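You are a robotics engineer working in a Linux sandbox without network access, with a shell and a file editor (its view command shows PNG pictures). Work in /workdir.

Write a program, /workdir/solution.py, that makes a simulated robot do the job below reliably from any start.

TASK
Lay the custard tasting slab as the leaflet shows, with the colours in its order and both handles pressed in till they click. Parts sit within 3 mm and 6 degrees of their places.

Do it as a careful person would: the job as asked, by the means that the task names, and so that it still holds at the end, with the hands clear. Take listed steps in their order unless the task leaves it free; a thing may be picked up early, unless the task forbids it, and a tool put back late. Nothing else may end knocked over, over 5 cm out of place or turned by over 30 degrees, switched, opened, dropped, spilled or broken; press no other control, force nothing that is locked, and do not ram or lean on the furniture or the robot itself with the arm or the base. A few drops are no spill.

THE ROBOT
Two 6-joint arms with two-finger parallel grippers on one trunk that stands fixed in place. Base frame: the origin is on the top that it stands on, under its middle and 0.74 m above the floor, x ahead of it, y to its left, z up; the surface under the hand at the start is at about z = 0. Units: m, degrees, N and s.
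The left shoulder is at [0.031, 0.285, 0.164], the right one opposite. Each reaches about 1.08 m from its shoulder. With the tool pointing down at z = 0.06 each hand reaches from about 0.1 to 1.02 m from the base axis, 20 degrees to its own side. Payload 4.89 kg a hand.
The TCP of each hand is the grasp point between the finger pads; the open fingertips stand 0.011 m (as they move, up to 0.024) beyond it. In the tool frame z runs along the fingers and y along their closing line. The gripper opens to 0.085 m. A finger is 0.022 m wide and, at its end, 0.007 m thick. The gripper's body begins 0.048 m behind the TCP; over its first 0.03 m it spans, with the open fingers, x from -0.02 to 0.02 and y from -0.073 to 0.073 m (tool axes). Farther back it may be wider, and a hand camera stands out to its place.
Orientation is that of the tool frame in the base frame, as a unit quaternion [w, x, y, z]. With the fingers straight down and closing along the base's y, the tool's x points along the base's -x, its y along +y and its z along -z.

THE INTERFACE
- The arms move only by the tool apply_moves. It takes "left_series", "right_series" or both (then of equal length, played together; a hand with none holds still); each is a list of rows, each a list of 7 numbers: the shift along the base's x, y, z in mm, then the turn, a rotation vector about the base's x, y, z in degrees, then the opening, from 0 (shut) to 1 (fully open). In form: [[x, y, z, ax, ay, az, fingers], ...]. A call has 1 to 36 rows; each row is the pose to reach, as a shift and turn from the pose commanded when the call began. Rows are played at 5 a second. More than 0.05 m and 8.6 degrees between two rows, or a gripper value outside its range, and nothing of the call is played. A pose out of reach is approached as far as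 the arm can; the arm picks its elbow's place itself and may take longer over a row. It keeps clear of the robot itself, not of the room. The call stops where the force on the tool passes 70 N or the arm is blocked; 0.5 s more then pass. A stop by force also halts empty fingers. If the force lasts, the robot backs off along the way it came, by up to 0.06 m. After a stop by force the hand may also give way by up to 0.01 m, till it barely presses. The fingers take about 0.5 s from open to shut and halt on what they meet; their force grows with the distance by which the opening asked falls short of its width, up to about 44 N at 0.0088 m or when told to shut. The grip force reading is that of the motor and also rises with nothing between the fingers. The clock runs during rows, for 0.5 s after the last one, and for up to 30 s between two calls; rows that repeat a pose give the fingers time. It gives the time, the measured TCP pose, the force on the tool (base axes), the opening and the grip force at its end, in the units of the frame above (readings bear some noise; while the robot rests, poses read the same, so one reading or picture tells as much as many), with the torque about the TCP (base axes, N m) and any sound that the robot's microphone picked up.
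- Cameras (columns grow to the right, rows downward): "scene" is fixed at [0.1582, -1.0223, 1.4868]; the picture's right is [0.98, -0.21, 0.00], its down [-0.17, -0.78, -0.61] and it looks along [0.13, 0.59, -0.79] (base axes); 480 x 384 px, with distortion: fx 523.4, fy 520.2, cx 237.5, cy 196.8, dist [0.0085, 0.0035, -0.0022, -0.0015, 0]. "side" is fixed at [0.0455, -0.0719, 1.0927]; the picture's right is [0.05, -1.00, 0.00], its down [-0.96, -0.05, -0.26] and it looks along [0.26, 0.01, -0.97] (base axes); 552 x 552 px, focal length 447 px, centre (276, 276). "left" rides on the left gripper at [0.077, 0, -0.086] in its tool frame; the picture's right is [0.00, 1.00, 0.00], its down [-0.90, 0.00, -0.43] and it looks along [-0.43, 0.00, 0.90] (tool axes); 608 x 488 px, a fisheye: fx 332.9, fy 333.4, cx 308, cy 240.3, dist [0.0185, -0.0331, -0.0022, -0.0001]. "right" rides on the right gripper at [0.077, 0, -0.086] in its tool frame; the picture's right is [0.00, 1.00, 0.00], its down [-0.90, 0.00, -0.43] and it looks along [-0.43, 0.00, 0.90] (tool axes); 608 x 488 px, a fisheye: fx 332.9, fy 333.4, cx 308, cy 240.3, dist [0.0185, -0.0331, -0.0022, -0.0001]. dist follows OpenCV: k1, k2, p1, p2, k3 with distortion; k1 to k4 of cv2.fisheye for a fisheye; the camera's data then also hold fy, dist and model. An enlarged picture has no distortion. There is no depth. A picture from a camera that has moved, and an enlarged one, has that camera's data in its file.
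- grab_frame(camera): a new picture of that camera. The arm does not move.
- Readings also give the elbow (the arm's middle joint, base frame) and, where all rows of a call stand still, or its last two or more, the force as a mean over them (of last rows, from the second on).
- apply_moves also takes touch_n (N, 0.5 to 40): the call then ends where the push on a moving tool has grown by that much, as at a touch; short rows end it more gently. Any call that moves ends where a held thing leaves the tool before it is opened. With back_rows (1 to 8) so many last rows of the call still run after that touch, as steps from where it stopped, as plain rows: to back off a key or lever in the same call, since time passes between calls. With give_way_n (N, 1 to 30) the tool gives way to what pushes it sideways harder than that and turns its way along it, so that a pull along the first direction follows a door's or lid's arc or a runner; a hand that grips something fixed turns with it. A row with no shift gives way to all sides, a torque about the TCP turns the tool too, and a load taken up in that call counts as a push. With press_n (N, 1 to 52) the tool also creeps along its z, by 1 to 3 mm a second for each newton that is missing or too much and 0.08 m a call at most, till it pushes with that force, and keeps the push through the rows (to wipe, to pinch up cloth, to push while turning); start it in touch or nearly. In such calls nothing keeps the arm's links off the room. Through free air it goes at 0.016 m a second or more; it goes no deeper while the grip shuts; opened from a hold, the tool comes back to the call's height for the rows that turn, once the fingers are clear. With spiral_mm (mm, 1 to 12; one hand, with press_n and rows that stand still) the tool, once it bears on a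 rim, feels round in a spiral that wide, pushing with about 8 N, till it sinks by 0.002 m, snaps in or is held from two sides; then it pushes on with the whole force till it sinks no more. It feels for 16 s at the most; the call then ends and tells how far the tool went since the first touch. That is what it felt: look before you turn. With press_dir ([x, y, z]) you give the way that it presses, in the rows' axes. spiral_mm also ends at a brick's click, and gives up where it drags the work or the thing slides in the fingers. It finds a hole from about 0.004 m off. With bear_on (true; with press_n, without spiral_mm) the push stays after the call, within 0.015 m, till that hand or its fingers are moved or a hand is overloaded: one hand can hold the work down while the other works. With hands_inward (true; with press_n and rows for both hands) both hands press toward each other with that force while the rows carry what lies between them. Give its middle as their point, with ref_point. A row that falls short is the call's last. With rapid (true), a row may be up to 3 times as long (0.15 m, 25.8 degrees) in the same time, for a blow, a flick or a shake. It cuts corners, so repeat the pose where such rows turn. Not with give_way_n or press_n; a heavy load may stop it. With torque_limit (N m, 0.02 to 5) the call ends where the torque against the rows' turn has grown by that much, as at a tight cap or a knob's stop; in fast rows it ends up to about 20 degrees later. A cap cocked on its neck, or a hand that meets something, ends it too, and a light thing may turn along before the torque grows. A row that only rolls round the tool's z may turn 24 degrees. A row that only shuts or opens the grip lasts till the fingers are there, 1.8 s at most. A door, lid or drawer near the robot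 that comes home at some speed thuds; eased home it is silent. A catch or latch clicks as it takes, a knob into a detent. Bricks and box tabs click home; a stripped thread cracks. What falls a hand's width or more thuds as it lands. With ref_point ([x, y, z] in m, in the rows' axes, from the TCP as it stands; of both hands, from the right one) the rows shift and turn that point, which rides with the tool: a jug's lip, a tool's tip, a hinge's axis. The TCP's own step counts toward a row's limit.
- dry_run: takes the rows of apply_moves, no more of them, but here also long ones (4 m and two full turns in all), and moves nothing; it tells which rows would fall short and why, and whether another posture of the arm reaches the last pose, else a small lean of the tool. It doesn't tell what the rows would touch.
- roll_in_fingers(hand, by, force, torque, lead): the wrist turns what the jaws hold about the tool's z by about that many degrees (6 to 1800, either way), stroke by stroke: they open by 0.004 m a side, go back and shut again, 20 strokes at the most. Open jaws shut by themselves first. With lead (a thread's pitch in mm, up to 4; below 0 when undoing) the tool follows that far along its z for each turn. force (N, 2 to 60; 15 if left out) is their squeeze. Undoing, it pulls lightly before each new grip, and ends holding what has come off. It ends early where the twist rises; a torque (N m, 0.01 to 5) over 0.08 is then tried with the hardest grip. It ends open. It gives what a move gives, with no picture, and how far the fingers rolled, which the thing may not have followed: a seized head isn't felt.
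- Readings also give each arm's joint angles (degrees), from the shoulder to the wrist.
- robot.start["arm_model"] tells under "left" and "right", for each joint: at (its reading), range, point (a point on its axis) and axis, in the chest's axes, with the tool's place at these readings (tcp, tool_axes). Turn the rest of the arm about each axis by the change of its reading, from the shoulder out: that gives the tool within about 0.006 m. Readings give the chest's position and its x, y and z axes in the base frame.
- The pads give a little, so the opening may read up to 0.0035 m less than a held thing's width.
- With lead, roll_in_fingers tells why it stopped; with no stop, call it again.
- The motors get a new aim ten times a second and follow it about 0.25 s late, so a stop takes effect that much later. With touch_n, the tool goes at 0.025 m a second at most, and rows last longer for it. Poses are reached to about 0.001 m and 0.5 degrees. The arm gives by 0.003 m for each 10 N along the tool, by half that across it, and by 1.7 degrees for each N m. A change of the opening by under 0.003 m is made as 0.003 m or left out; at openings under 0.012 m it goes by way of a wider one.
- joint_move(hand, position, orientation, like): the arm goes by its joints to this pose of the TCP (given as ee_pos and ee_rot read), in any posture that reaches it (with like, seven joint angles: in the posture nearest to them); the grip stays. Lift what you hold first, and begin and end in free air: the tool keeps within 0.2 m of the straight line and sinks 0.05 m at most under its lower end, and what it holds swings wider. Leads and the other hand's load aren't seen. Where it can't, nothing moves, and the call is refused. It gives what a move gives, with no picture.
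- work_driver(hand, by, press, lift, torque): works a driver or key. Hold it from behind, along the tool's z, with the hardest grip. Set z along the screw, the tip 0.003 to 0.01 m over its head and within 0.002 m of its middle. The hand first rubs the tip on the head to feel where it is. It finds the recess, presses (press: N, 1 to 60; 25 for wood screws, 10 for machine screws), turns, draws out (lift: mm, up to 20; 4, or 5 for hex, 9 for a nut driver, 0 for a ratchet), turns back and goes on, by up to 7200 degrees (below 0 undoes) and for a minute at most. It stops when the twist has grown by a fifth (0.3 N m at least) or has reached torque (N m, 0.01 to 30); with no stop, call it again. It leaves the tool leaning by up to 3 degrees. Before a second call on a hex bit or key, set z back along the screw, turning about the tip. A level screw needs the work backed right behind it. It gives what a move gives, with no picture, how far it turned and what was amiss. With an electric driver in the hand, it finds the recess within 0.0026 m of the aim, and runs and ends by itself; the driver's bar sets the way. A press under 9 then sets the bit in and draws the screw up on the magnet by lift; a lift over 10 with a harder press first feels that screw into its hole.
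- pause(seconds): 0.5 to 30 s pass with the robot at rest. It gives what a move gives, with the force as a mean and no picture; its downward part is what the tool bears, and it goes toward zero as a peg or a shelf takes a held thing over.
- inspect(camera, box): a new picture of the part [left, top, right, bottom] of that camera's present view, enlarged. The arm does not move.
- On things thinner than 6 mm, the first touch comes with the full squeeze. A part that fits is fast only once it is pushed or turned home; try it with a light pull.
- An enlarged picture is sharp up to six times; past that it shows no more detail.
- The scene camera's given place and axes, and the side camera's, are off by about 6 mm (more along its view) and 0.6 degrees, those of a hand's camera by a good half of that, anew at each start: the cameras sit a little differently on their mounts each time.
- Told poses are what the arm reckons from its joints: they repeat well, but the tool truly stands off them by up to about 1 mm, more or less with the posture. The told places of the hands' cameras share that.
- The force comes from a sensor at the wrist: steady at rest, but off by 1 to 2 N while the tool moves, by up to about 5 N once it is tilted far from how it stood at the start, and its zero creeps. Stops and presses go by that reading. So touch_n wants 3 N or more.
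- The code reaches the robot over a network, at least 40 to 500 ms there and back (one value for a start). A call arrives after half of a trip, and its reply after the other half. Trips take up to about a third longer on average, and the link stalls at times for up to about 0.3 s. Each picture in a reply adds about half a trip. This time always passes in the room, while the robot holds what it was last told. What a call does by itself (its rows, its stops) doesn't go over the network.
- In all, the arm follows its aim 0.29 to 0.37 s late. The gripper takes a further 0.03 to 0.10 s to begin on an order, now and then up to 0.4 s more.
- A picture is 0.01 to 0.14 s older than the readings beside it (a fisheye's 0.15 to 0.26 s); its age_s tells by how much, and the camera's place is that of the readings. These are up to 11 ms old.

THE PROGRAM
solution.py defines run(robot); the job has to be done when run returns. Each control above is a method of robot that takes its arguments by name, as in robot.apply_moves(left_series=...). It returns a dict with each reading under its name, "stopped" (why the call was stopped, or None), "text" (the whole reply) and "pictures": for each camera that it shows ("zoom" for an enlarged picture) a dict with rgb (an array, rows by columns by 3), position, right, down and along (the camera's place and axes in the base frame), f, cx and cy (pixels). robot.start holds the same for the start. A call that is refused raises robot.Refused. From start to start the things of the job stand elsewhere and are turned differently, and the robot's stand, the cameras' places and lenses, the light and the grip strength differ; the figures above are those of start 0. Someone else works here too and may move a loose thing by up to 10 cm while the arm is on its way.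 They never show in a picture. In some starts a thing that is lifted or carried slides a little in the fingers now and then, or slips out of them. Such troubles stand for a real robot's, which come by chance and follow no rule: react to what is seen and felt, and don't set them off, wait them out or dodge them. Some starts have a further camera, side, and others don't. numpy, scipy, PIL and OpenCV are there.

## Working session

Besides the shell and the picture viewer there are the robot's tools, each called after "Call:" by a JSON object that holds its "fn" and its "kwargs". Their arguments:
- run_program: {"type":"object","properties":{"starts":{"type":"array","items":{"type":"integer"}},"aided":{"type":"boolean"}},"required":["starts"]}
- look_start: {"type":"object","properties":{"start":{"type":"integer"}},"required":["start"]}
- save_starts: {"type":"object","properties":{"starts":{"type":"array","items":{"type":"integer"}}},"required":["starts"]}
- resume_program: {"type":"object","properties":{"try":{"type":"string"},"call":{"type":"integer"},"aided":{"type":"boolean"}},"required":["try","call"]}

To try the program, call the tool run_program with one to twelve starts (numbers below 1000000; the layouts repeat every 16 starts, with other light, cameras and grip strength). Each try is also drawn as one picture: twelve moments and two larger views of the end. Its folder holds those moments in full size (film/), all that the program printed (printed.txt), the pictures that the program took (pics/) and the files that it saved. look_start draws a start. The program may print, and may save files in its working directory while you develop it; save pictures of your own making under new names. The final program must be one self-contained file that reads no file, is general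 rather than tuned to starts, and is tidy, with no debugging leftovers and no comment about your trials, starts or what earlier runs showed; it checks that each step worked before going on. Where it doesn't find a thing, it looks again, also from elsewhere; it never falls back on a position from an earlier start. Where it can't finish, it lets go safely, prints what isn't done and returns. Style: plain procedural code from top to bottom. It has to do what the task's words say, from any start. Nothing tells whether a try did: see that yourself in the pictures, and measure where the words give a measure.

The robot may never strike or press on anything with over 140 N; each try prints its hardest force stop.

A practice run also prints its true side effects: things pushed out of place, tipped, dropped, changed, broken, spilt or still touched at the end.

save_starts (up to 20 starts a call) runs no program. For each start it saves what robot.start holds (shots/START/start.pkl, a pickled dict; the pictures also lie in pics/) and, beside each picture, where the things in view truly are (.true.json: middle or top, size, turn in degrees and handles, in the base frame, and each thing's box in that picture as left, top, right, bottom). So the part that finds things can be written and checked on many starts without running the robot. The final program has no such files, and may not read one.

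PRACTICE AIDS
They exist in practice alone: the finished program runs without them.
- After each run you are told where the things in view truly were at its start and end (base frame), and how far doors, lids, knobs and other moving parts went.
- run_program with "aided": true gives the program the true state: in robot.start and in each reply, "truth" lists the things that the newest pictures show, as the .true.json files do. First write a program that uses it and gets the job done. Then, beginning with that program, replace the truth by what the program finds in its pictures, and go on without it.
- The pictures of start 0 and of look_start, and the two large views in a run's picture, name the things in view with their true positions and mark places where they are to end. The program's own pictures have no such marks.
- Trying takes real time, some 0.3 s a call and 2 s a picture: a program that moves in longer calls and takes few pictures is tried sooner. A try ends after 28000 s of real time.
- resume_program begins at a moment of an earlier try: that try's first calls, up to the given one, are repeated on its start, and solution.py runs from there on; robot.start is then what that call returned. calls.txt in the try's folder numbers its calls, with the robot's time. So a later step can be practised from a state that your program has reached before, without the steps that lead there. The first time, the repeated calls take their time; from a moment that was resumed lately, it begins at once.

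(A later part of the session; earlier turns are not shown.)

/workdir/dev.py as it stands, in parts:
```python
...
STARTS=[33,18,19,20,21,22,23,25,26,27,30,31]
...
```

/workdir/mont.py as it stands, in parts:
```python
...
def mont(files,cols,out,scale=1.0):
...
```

```bash
cd /workdir && cat src/t_base.py src/t_data.py src/t_phys1.py src/t_phys2.py dev.py t7.py t8.py t9.py t14.py
```

```text
S={}
def tool(h):
    r=S['r']; return pose(r[h+'_ee_pos'],Rotation.from_quat(r[h+'_ee_rot'],scalar_first=True).as_matrix())
def joints(h): return np.delete(S['r'][h+'_joint angles'],2)
def show(r,h):
    for l in r['text'].split('\n'):
        if not l.startswith(('left_','right_','chest','t:','truth','left joints','right joints','stopped in')) and len(l)<300: print('   |',l)
def play(h,poses,**kw):
    while poses:
        T0=tool(h); rows=[]
        for T in poses[:36]:
            d,r=difference(T0,T)
            if rows and np.linalg.norm(r)>150: break
            rows.append([*map(float,d*1000),*map(float,r),S[h]/FULL_GAP])
        poses=poses[len(rows):]
        S['r']=r=S['robot'].apply_moves(**{h+'_series':rows},**kw); show(r,h)
        if r['stopped']: print('stopped',r['stopped']); break
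    return r
def line(h,T,step=.03,**kw):
    T0=tool(h); d,r=difference(T0,T); n=int(max(np.linalg.norm(d)/step,np.linalg.norm(r)/7))+1
    return play(h,[displaced(T0,d*k/n,r*k/n) for k in range(1,n+1)],**kw)
def travel(h,T,zmin=.16):
    T0=tool(h); q0,q1=joints(h),solve(h,T); n=int(max(np.abs(q1-q0).sum()/8,np.linalg.norm(T0[:3,3]-T[:3,3])/.025)*1.3)+4
    P=[]
    for t in (1-np.cos(np.arange(1,n+1)/n*np.pi))/2:
        A=forward(h,q0+(q1-q0)*t)[0]; A[:3,3]=T0[:3,3]*(1-t)+T[:3,3]*t
        A[2,3]+=max(0,zmin-A[2,3])*min(1,3*t,3-3*t); P.append(A)
    P[-1]=T
    play(h,P+[T,T]); d,r=difference(tool(h),T); print('travel',h,q1.round(),(d*1000).round(1),r.round(1))
def grip(h,gap):
    S[h]=gap; S['r']=r=S['robot'].apply_moves(**{h+'_series':[[0,0,0,0,0,0,gap/FULL_GAP]]}); show(r,h)
    print('grip',h,gap,r[h+'_grip_width'],r[h+'_finger_force'],r[h+'_contact_force'],r['t'])
def gp(tip,approach,closing,w):
    a,c=unit(np.array(approach,float)),unit(np.array(closing,float)); return pose(np.array(tip)-a*fingertip(w),np.array([cross(c,a),c,a]).T)
def snap(h,box=(158,90,458,390)): return S['robot'].inspect(camera=h,box=list(box))['pictures']['zoom']
def rep(h,name,G=None):
    r=S['r']; print(name,r['t'],r[h+'_ee_pos'],r[h+'_contact_force'],r[h+'_ft_torque'],r[h+'_grip_width'],'' if G is None else ((tool(h)@inverse(G))[:3,3]*1000).round(1))
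def place(h,G,D,gap):
    travel(h,shift(z=.05)@D@G); snap(h)
    line(h,shift(z=.004)@D@G); rep(h,'above',G)
    line(h,shift(z=-.025)@D@G,step=.003,touch_n=4); rep(h,'touch',G)
    S['r']=S['robot'].pause(seconds=.5); rep(h,'rest',G)
    grip(h,gap); rep(h,'open',G); line(h,tool(h)@shift(z=-.08)); snap(h)
def pick(h,G,P,gap):
    S[h]=gap; travel(h,P@G@shift(z=-.07)); snap(h); line(h,P@G,touch_n=8); rep(h,'at',G); grip(h,0); line(h,shift(z=.06)@tool(h)); rep(h,'lifted',G); snap(h)
import pickle
CAMERA=pose((0.077,0,-0.086),np.array([[0,1,0],[-.9024,0,-.4308],[-.4308,0,.9024]]).T)
def aim(h,target,dist,tilt,az,head=None):
    best=None
    for spin in range(0,360,30):
        C=pose(target)@turn(Z,az)@turn(Y,tilt)@shift(z=dist)@turn(Z,spin)@turn(X,180)@turn(X,-10)
        T=C@inverse(CAMERA); q=solve(h,T)
        if q is None or (q<JOINT_LOW).any() or (q>JOINT_HIGH).any(): continue
        W=forward(h,q)[1][-1]-shoulder(h)
        c=(np.abs(q-joints(h)).max() if head is None else 2*angle(T[:3,1],turn(Z,head)[:3,1]))+2*angle(T[:3,2],-Z)+3000*max(0,.27-np.hypot(*W[:2]))
        if best is None or c<best[0]: best=c,T
    return best[1]
def look(h,target,rad):
    P=S['robot'].start['pictures'][h]; q=apply(inverse(tool(h)@CAMERA),target); r=np.hypot(*q[:2]); t=np.arctan2(r,q[2])
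    c=np.array([P['cx'],P['cy']])+P['f']*t*q[:2]/(r+1e-9); half=P['f']*np.arctan(rad/np.linalg.norm(q))
    b=np.clip([c[0]-half,c[1]-half,c[0]+half,c[1]+half],0,[608,488,608,488]).astype(int)
    p=S['robot'].inspect(camera=h,box=[int(x) for x in b])['pictures']['zoom']
    p=dict(p); p['hand']=h; p['tools']={k:tool(k) for k in HANDS}; p['joints']={k:joints(k) for k in HANDS}; p['gaps']={k:S['r'][k+'_grip_width'] for k in HANDS}; p['box']=b; return p
def run(robot):
    S.update(robot=robot,r=robot.start,left=FULL_GAP,right=FULL_GAP); out=[]
    def see(h,tag,target,dist,tilt,az,rad,head=None):
        travel(h,aim(h,np.array(target),dist,tilt,az,head),0); p=look(h,np.array(target),rad); p['tag']=tag; p['rgb']=cv2.imencode('.png',p['rgb'])[1]; out.append(p)
    travel('left',shift(.38,.5,.3)@DOWN)
    for h,c in (('right',(.34,-.31,.02)),('left',(.38,.40,.02))):
        see(h,'slab',(.37,.03,.02),.42,0,0,.24,0)
        for tilt,az,hd in ((25,90*SIDE[h],90),(30,180,0),(20,-60*SIDE[h],-90)): see(h,'slab',(.37,.03,.02),.30,tilt,az,.17,hd)
        if h=='left':
            see(h,'leaflet',(.6,.03,.12),.38,45,180,.22,0)
        see(h,'wide',c,.42,0,0,.26,0)
        for az in (0,-120*SIDE[h],100*SIDE[h]): see(h,'board',c,.36,24,az,.18)
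        if h=='right': travel(h,shift(.38,-.5,.3)@DOWN)
    res=[]
    if abs(robot.start['left_ee_pos'][0]-.6155)<.002 or True:
        travel('right',shift(.4,-.4,.15)@DOWN)
        rg=np.random.default_rng(int(robot.start['left_ee_pos'][0]*1e4))
        for k in range(16):
            while True:
                T=pose(rg.uniform([.12,-.55,.02],[.3,-.2,.12]))@turn(unit(np.r_[rg.normal(size=2),0]),rg.uniform(0,35))@turn(Z,rg.uniform(-170,170))@DOWN
                q=solve('right',T)
                if q is not None and 140<q[2]<163 and abs(q[5])<160 and q[1]>-70 and abs(q[0])<80: break
            T0=tool('right'); q0=joints('right'); rows=[]
            for f in (.25,.5,.75,1):
                d,r=difference(T0,forward('right',q0+(q-q0)*f)[0]); rows.append([*map(float,d*1000),*map(float,r),.3])
            try: res.append((q,robot.dry_run(right_series=rows)['text']))
            except robot.Refused as e: pass
    pickle.dump(dict(views=out,probes=res),open('data.pkl','wb'))
S={}
def tool(h):
    r=S['r']; return pose(r[h+'_ee_pos'],Rotation.from_quat(r[h+'_ee_rot'],scalar_first=True).as_matrix())
def joints(h): return np.delete(S['r'][h+'_joint angles'],2)
def show(r,h):
    for l in r['text'].split('\n'):
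        if not l.startswith(('left_','right_','chest','t:','truth')) and len(l)<300: print('   |',l)
def play(h,poses,**kw):
    while poses:
        T0=tool(h); rows=[]
        for T in poses[:36]:
            d,r=difference(T0,T)
            if rows and np.linalg.norm(r)>150: break
            rows.append([*map(float,d*1000),*map(float,r),S[h]/FULL_GAP])
        poses=poses[len(rows):]
        S['r']=r=S['robot'].apply_moves(**{h+'_series':rows},**kw); show(r,h)
        if r['stopped']: print('stopped',r['stopped']); break
    return r
def line(h,T,step=.03,**kw):
    T0=tool(h); d,r=difference(T0,T); n=int(max(np.linalg.norm(d)/step,np.linalg.norm(r)/7))+1
    return play(h,[displaced(T0,d*k/n,r*k/n) for k in range(1,n+1)],**kw)
def travel(h,T,zmin=.16):
    T0=tool(h); q0,q1=joints(h),solve(h,T); n=int(max(np.abs(q1-q0).sum()/8,np.linalg.norm(T0[:3,3]-T[:3,3])/.025))+4
    P=[]
    for t in np.arange(1,n+1)/n:
        A=forward(h,q0+(q1-q0)*t)[0]; A[:3,3]=T0[:3,3]*(1-t)+T[:3,3]*t
        A[2,3]+=max(0,zmin-A[2,3])*min(1,3*t,3-3*t); P.append(A)
    P[-1]=T
    play(h,P); d,r=difference(tool(h),T); print('travel',h,q1.round(),(d*1000).round(1),r.round(1))
def grip(h,gap):
    S[h]=gap; S['r']=r=S['robot'].apply_moves(**{h+'_series':[[0,0,0,0,0,0,gap/FULL_GAP]]}); show(r,h)
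    print('grip',h,gap,r[h+'_grip_width'],r[h+'_finger_force'],r[h+'_contact_force'],r['t'])
def gp(tip,approach,closing,w):
    a,c=unit(np.array(approach,float)),unit(np.array(closing,float)); return pose(np.array(tip)-a*fingertip(w),np.array([cross(c,a),c,a]).T)
def snap(h,box=(158,90,458,390)): return S['robot'].inspect(camera=h,box=list(box))['pictures']['zoom']
def rep(h,name,G=None):
    r=S['r']; print(name,r['t'],r[h+'_ee_pos'],r[h+'_contact_force'],r[h+'_ft_torque'],r[h+'_grip_width'],'' if G is None else ((tool(h)@inverse(G))[:3,3]*1000).round(1))
def place(h,G,D,gap):
    travel(h,shift(z=.05)@D@G); snap(h)
    line(h,shift(z=.004)@D@G); rep(h,'above',G)
    line(h,shift(z=-.025)@D@G,step=.003,touch_n=4); rep(h,'touch',G)
    S['r']=S['robot'].pause(seconds=.5); rep(h,'rest',G)
    grip(h,gap); rep(h,'open',G); line(h,tool(h)@shift(z=-.08)); snap(h)
def pick(h,G,P,gap):
    S[h]=gap; travel(h,P@G@shift(z=-.07)); snap(h); line(h,P@G,touch_n=8); rep(h,'at',G); grip(h,0); line(h,shift(z=.06)@tool(h)); rep(h,'lifted',G); snap(h)
def run(robot):
    S.update(robot=robot,r=robot.start,left=FULL_GAP,right=FULL_GAP)
    slab=shift(.334,.055,.022)@turn(Z,-91)
    travel('right',shift(.4,-.4,.2)@DOWN)
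    G=gp((0,0,.012),-Z,Y,.056)
    pick('left',G,shift(.38,.389,.009)@turn(Z,-45),.08); place('left',G,slab@shift(-.035,-.004,0),.07)
    G=gp((0,0,.016),-Z,Y,.016)
    pick('left',G,shift(.381,.296,.009)@turn(Z,-90),.04); place('left',G,slab@shift(-.035,-.004,.028),.03)
    travel('left',shift(.4,.35,.2)@DOWN)
    G=gp((0,0,.02),-Z,Y,.003)
    pick('right',G,shift(.289,-.184,.009)@turn(Z,-92),.02); place('right',G,slab@shift(-.105,-.064,0),.015)
    P=shift(.443,-.307,.024)@turn(Z,-2)@pose(axes=np.array([-Y,-Z,X]).T)
    G1=gp((0,.008,-.025),Y,X,.009); G2=gp((0,0,-.007),-Z,Y,.009)
    pick('right',G1,P,.025)
    H=pose((.22,0,.14),np.array([X,unit(Y-Z),unit(Y+Z)]).T)
    print(solve('right',H@G1),solve('left',H@G2))
    travel('right',H@G1); S['left']=.028; travel('left',H@G2@shift(z=-.09)); snap('left'); snap('right')
    line('left',H@G2,touch_n=6); rep('left','at',G2); rep('right','giver',G1); snap('left'); snap('right')
    grip('left',0); rep('right','giver',G1); grip('right',.025); rep('left','taker',G2)
    line('right',tool('right')@shift(z=-.07)); snap('left'); snap('right')
    travel('right',shift(.4,-.4,.2)@DOWN)
    place('left',G2,slab@shift(-.058,.058,.0545),.024)
    travel('left',shift(.25,.11,.13)@turn(Y,-20)@DOWN); snap('left')

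def press(h,G,D,f):
    line(h,shift(z=-.01)@tool(h),step=.003,touch_n=f); rep(h,'press %d'%f,G)
def run(robot):
    S.update(robot=robot,r=robot.start,left=FULL_GAP,right=FULL_GAP)
    slab=shift(.334,.055,.022)@turn(Z,-91)
    travel('left',shift(.4,.35,.2)@DOWN)
    travel('right',shift(.4,-.4,.2)@DOWN)
    res=[]
    for k in range(70):
        while True:
            T=pose(rng.uniform([.13,-.55,.03],[.3,-.2,.15]))@turn(unit(np.r_[rng.normal(size=2),0]),rng.uniform(0,35))@DOWN
            q=solve('right',T)
            if q is not None and 146<q[2]<166 and abs(q[5])<160: break
        T0=tool('right'); d,r=difference(T0,T)
        t=robot.dry_run(right_series=[[*map(float,d*1000*f),*map(float,r*f),1] for f in (.2,.4,.6,.8,1)])['text']
        W=forward('right',q)[1]-shoulder('right')
        res.append((np.hypot(*W[4,:2]),q.round(),W[2].round(3),W[4].round(3),'ok' if 'every row' in t else t[t.rfind('row 5'):][:70]))
    for x in sorted(res,key=lambda x:x[0]): print('RR %.3f'%x[0],*x[1:])
    G=turn(Y,0)@gp((0,0,-.009),-Z,X,.009)
    G=turn(X,-15)@G
    P=shift(.259,-.3157,.056)@turn(Z,-92)
    print(solve('right',P@G))
    pick('right',G,P,.03)
    D=slab@shift(.162,0,.036)
    travel('right',shift(z=.04)@D@G); snap('right',(108,40,508,440))
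    line('right',shift(z=.018)@D@G); rep('right','above',G)
    line('right',shift(z=-.01)@D@G,step=.003,touch_n=4); rep('right','touch',G); snap('right',(108,40,508,440))
    for f in (6,8,10,15,20): press('right',G,D,f)
    S['r']=robot.pause(seconds=.5); rep('right','rest',G)
    grip('right',.03); line('right',tool('right')@shift(z=-.08)); snap('right')
    P=shift(.443,-.307,.024)@turn(Z,-2)@pose(axes=np.array([-Y,-Z,X]).T)
    G1=gp((0,.008,-.025),Y,-X,.009); G2=gp((0,0,-.007),-Z,Y,.009)
    pick('right',G1,P,.025)
    H=pose((.22,0,.14),np.array([X,unit(Y-Z),unit(Y+Z)]).T)
    print(solve('right',H@G1),solve('left',H@G2))
    travel('right',H@G1); S['left']=.028; travel('left',H@G2@shift(z=-.09)); snap('left'); snap('right')
    line('left',H@G2,touch_n=6); rep('left','at',G2); rep('right','giver',G1); snap('left'); snap('right')
    grip('left',0); rep('right','giver',G1); grip('right',.025); rep('left','taker',G2)
    line('right',tool('right')@shift(z=-.07)); snap('left'); snap('right')
    travel('right',shift(.4,-.4,.2)@DOWN)
    place('left',G2,slab@shift(-.058,.058,.0545),.024)
    travel('left',shift(.25,.11,.13)@turn(Y,-20)@DOWN); snap('left')
import pickle,json,glob,sys,time,re
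for _f in ('a_head','b_kin','c_models','d_vision','e_search'):
    try: _s=open(f'/workdir/src/{_f}.py').read()
    except FileNotFoundError: continue
    exec(compile(_s,_f,'exec'))
from mont import mont
np.set_printoptions(suppress=True,linewidth=160)
state=Record(mount={h:np.eye(4) for h in HANDS},things=[],tints={},white={})
STARTS=[33,18,19,20,21,22,23,25,26,27,30,31]
def truth(s):
    out=[]
    for f in sorted(glob.glob(f'/workdir/shots/{s%16}/pics/*.true.json')):
        for t in json.load(open(f))['things']:
            if not any(t['name']==o['name'] and t['centre']==o['centre'] for o in out): out.append(t)
    return out
def loadviews(s):
    V=[]
    for p in pickle.load(open(f'/workdir/runs/011_start{s}/data.pkl','rb'))['views']:
        p['rgb']=cv2.imdecode(p['rgb'],1); v=make_view(p['hand'],p,{h:(p['tools'][h],p['gaps'][h]) for h in HANDS}); v.tag=p['tag']; v.rgb=p['rgb']; V.append(v)
    return V
def draw(view,things,box=None,scale=1,dot=0.8):
    im=view.rgb[:,:,::-1]; o=np.zeros(2)
    if box is not None:
        c=project(view,np.array(box[0])); r=box[1]*view.f/((np.array(box[0])-view.pose[:3,3])@view.pose[:3,2]); scale=box[2]/2/r; o=c-r
    n=box[2] if box is not None else int(608*scale)
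    im=cv2.warpAffine(im,np.array([[scale,0,-o[0]*scale],[0,scale,-o[1]*scale]]),(n,n),flags=cv2.INTER_CUBIC)
    for t in things:
        if t.pose is None: continue
        P=outline(view,t,t.pose)[0]
        for u in (project(view,P)-o)*scale:
            if 0<=u[0]<n-1 and 0<=u[1]<n-1: cv2.circle(im,(int(u[0]*16),int(u[1]*16)),int(16*dot),(255,0,255) if 'pink' not in t.shape.name else (255,255,0),-1,cv2.LINE_AA,4)
    return im
def ortho(v,T,w,h,res):
    a,b=np.meshgrid((np.arange(w)-(w-1)/2)*res,(np.arange(h)-(h-1)/2)*res)
    m=project(v,apply(T,np.dstack([a,-b,0*a]))).astype(np.float32)
    return cv2.remap(v.rgb,m,None,cv2.INTER_CUBIC)[:,:,::-1].copy()

def ray(v,u): return unit(v.pose[:3,:3]@np.r_[(np.array(u)-v.centre)/v.f,1])
def tri(*vu):
    A=np.zeros((3,3)); b=np.zeros(3)
    for v,u in vu:
        d=ray(v,u); M=np.eye(3)-np.outer(d,d); A+=M; b+=M@v.pose[:3,3]
    return np.linalg.solve(A,b)
def hit(v,u,z):
    e,d=v.pose[:3,3],ray(v,u); return e+d*(z-e[2])/d[2]
from dev import *
cal=pickle.load(open('cal.pkl','rb'))
def setup(s):
    state.mount={h:cal[s,h][0] for h in HANDS}; V=loadviews(s); state.things=[]
    for h in HANDS:
        P=apply(cal[s,h][1],SLAB.probes['marble'][0][SLAB.probes['marble'][1][:,2]>.9])
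        L=np.vstack([sample(v.light,project(v,P)[None])[0] for v in V if v.hand==h and v.tag=='slab']); state.white[h]=np.log(np.nanmedian(L,0)+.003)
    return V
PAL={'wood':(90,140,190),'table':(90,110,60),'marble':(255,255,255),'dark':(0,0,0),'paper':(180,200,210),'gold':(0,170,255),'custard':(0,100,255),'yellow':(0,255,255),'brown':(20,40,110),'pink':(255,0,255),'green':(0,255,0),'blue':(255,0,0),'steel':(255,200,150),'glass':(170,170,170)}
def classim(v):
    M=np.array([colour_map(v,c) for c in TINTS]); return (np.array([PAL[c] for c in TINTS])[M.argmax(0)]).astype(np.uint8)
if __name__=='__main__':
    ims=[]
    for s in (33,18,22,25,26,30):
        V=setup(s); t0=time.time(); ims+=[classim(V[5]),classim(V[14])]; print(time.time()-t0)
    mont(ims,4,'v/m.png',.72)
from t7 import *
import dev
_fit=dev.fit; LOG=[]
def lfit(thing,views,*a,**k):
    r=_fit(thing,views,*a,**k); LOG.append((r[1],r[0])); return r
dev.fit=lfit
if __name__=='__main__':
  R={}
  for s in [int(a) for a in sys.argv[1:]] or STARTS:
    V=setup(s); t0=time.time(); line=''
    state.things=[Record(shape=POST,pose=shift(.06,y),hand='x') for y in (.42,-.42)]+[Record(shape=SLAB,pose=cal[s,'left'][1],hand='x')]
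    for h,shapes in (('right',[(BOARDS['right'],1),(HANDLE,2),(SPOON,4)]+[(TAGS[c],1) for c in FLAVOURS]),('left',[(BOARDS['left'],1)]+[(POTS[c],1) for c in FLAVOURS]+[(LID,4),(SHAKER,1)])):
        W=[v for v in V if v.hand==h and v.tag in('board','wide')]
        for sh,n in shapes:
            T=[Record(shape=sh,pose=None,hand=h) for _ in range(n)]; state.things+=T; LOG.clear(); find(T,W)
            got=[t.pose for t in T if t.pose is not None]
            rest=[q for q,P in LOG if all(np.linalg.norm(apply(P,sh.middle)-apply(g,sh.middle))>.018 for g in got)]
            line+=' %s%s[%s|%s]'%('!!!' if len(got)<n else '',sh.name[:2]+sh.name[-1],' '.join('%02d'%(q*100) for q,P in LOG if any(P is g for g in got)),'%02d'%(100*max(rest)) if rest else '')
    print(s,'%.0fs'%(time.time()-t0),line,flush=True)
    R[s]=[(t.shape.name,t.hand,t.pose) for t in state.things[3:]]
    cv2.imwrite(f'v/r{s}.png',draw(V[4],state.things,dot=.6)); cv2.imwrite(f'v/l{s}.png',draw(V[13],state.things,dot=.6))
  pickle.dump(R,open('found.pkl','wb'))
from t7 import *
R=pickle.load(open('found.pkl','rb')); SH={s.name:s for s in [HANDLE,SPOON,LID,SHAKER,*POTS.values(),*TAGS.values()]}
def restore(s):
    V=setup(s); state.things=[Record(shape=BOARDS[h] if n=='board' else SH[n],pose=T,hand=h) for n,h,T in R[s]]; return V
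if __name__=='__main__':
  ims=[]
  for a in sys.argv[2:]:
    s,k=map(int,a.split(':')); V=restore(s); t=[t for t in state.things if sys.argv[1] in t.shape.name][k]
    for v in [v for v in V if v.hand==t.hand and v.tag in('board','wide')]: ims.append(draw(v,[t],(apply(t.pose,t.shape.middle),min(.2,t.shape.radius*1.15),380)))
  mont(ims,4,'v/m.png')
from t8 import *
import dev
ims=[]
for s in STARTS:
    V=loadviews(s); state.mount={h:np.eye(4) for h in HANDS}; V=loadviews(s); state.things=[Record(shape=POST,pose=shift(.06,y),hand='x') for y in (.42,-.42)]; out=[s]
    slab=Record(shape=SLAB,pose=None); state.things.append(slab)
    for h,i in (('left',8),):
        slab.pose=None; take_white(h,[V[i]],slab); w=state.white[h]; LOG.clear(); find([slab],[V[i]])
        out+=[sorted([round(q,2) for q,_ in LOG])[::-1][:4]]
        if slab.pose is None: out+=['MISSED']; slab.pose=cal[s,h][1]
        q=calibrate(h,V[i:i+4],slab); take_white(h,V[i:i+4],slab); o,r=difference(slab.pose,cal[s,h][1]); out+=[round(q,2),round(np.linalg.norm(o)*1e3,1),round(r[2],1)]
        for v in V:
            if v.hand==h: v.pose=v.told@state.mount[h]
    lf=Record(shape=LEAFLET,pose=None); LOG.clear(); t0=time.time(); find_leaflet(lf,V[12]); out+=[round(time.time()-t0,1)]; out+=[sorted([round(q,2) for q,_ in LOG])[::-1][:3]]
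    if lf.pose is not None:
        out+=[lf.pose[:3,3].round(3),difference(np.eye(4),lf.pose)[1].round(1),read_order(V[12],lf)]
    out+=[table_edge(V[13:17],np.array([(x,.45,0) for x in np.linspace(.2,.55,12)]),Y).round(3),table_edge(V[13:17],np.array([(.45,y,0) for y in np.linspace(.3,.58,12)]),X).round(3)]
    print(*out); ims.append(draw(V[12],[lf],scale=.7))
mont(ims,4,'v/m.png')
```

View /workdir/start0/pics/000_scene.png

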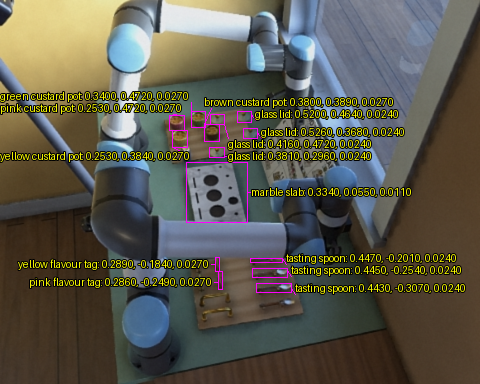

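View /workdir/start0/pics/000_side.png

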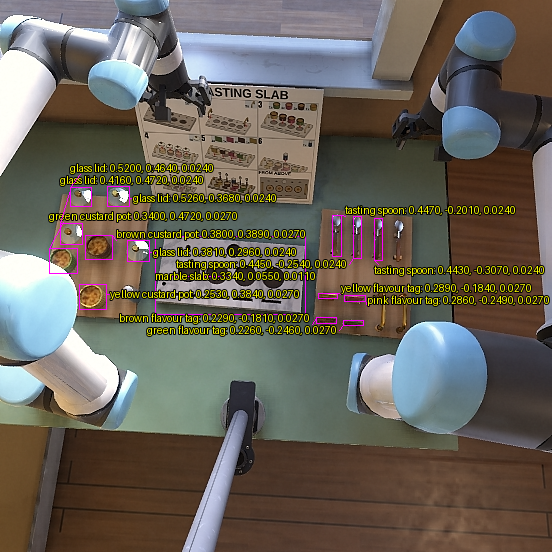

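```bash
cd /workdir && cat mont.py && time python t8.py && python -c "
from dev import *
mont([cv2.imread(f'v/r{s}.png') for s in STARTS],4,'v/m.png',.8)
mont([cv2.imread(f'v/l{s}.png') for s in STARTS],4,'v/m2.png',.6)"
```

```text
import sys,cv2,numpy as np
def mont(files,cols,out,scale=1.0):
    ims=[cv2.imread(f) if isinstance(f,str) else f for f in files]
    ims=[cv2.resize(i,None,fx=scale,fy=scale,interpolation=cv2.INTER_CUBIC if scale>1 else cv2.INTER_AREA) for i in ims]
    h=max(i.shape[0] for i in ims); w=max(i.shape[1] for i in ims)
    rows=(len(ims)+cols-1)//cols
    M=np.zeros((rows*h,cols*w,3),np.uint8)
    for k,i in enumerate(ims):
        r,c=divmod(k,cols); M[r*h:r*h+i.shape[0],c*w:c*w+i.shape[1]]=i
    cv2.imwrite(out,M)
if __name__=='__main__':
    mont(sys.argv[4:],int(sys.argv[2]),sys.argv[1],float(sys.argv[3]))
33 10s  bod[84|59] hae[98 96|41] spn[93 94 94 93|67] yeg[95|] brg[88|54] pig[99|40] grg[87|] bod[94|61] yet[97|44] brt[87|73] pit[94|53] grt[92|50] lid[97 99 99 99|] shr[84|54]
18 10s  bod[86|62] hae[98 98|61] spn[92 86 85 85|66] yeg[96|] brg[79|45] pig[96|34] grg[97|52] bod[89|25] yet[96|] brt[86|] pit[95|] grt[95|51] lid[98 98 96 95|] shr[85|44]
19 10s  bod[85|55] hae[96 98|68] spn[92 92 92 94|79] yeg[96|36] brg[86|58] pig[97|] grg[97|52] bod[93|28] yet[98|] brt[89|72] pit[96|] grt[93|41] lid[99 97 97 95|] shr[92|61]
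20 9s  bod[85|59] hae[97 98|55] spn[93 93 92 94|78] yeg[97|] brg[90|51] pig[99|] grg[84|57] bod[91|63] yet[96|] brt[89|] pit[96|] grt[93|] lid[100 99 98 96|] shr[87|]
21 9s  bod[83|57] hae[98 97|57] spn[94 94 91 93|79] yeg[99|] brg[94|59] pig[99|] grg[98|51] bod[94|61] yet[97|] brt[89|75] pit[96|] grt[94|49] lid[100 97 94 96|] shr[86|49]
22 9s  bod[85|57] hae[98 94|50] spn[93 95 93 91|73] yeg[98|30] brg[93|51] pig[96|] grg[99|53] bod[91|56] yet[98|] brt[93|78] pit[96|53] grt[90|] lid[99 98 97 92|31] shr[84|36]
23 9s  bod[87|48] hae[98 99|58] spn[94 94 92 92|75] yeg[91|38] brg[86|46] pig[94|32] grg[91|53] bod[92|31] yet[97|] brt[88|74] pit[96|] grt[91|50] lid[97 100 95 97|63] shr[84|55]
25 9s  bod[84|63] hae[97 97|62] spn[93 90 93 91|80] yeg[96|] brg[86|48] pig[100|38] grg[99|58] bod[90|52] yet[97|] brt[84|64] pit[94|] grt[93|47] lid[99 100 97 94|] shr[94|55]
26 9s  bod[85|42] hae[91 98|64] spn[94 94 89 93|84] yeg[98|] brg[90|61] pig[97|66] grg[94|59] bod[55|44] yet[95|] brt[89|63] pit[92|] grt[93|40] lid[95 96 97 95|42] shr[84|56]
27 9s  bod[82|48] hae[98 96|58] spn[94 92 96 90|87] yeg[88|] brg[82|66] pig[94|41] grg[89|57] bod[65|52] yet[93|] brt[76|] pit[93|] grt[94|] lid[97 100 97 96|] shr[84|64]
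30 9s  bod[83|62] hae[97 97|57] spn[93 94 94 92|73] yeg[95|] brg[86|52] pig[95|] grg[88|52] bod[93|21] yet[98|] brt[86|70] pit[93|] grt[94|46] lid[99 99 98 97|] !!!shr[|72]
31 9s  bod[84|57] hae[94 97|49] spn[92 95 96 94|65] yeg[94|37] brg[91|61] pig[98|32] grg[97|52] bod[86|55] yet[94|] brt[89|71] pit[95|] grt[92|54] lid[95 98 94 97|] shr[80|]
real	1m55.479s
user	3m10.216s
sys	0m1.839s
```

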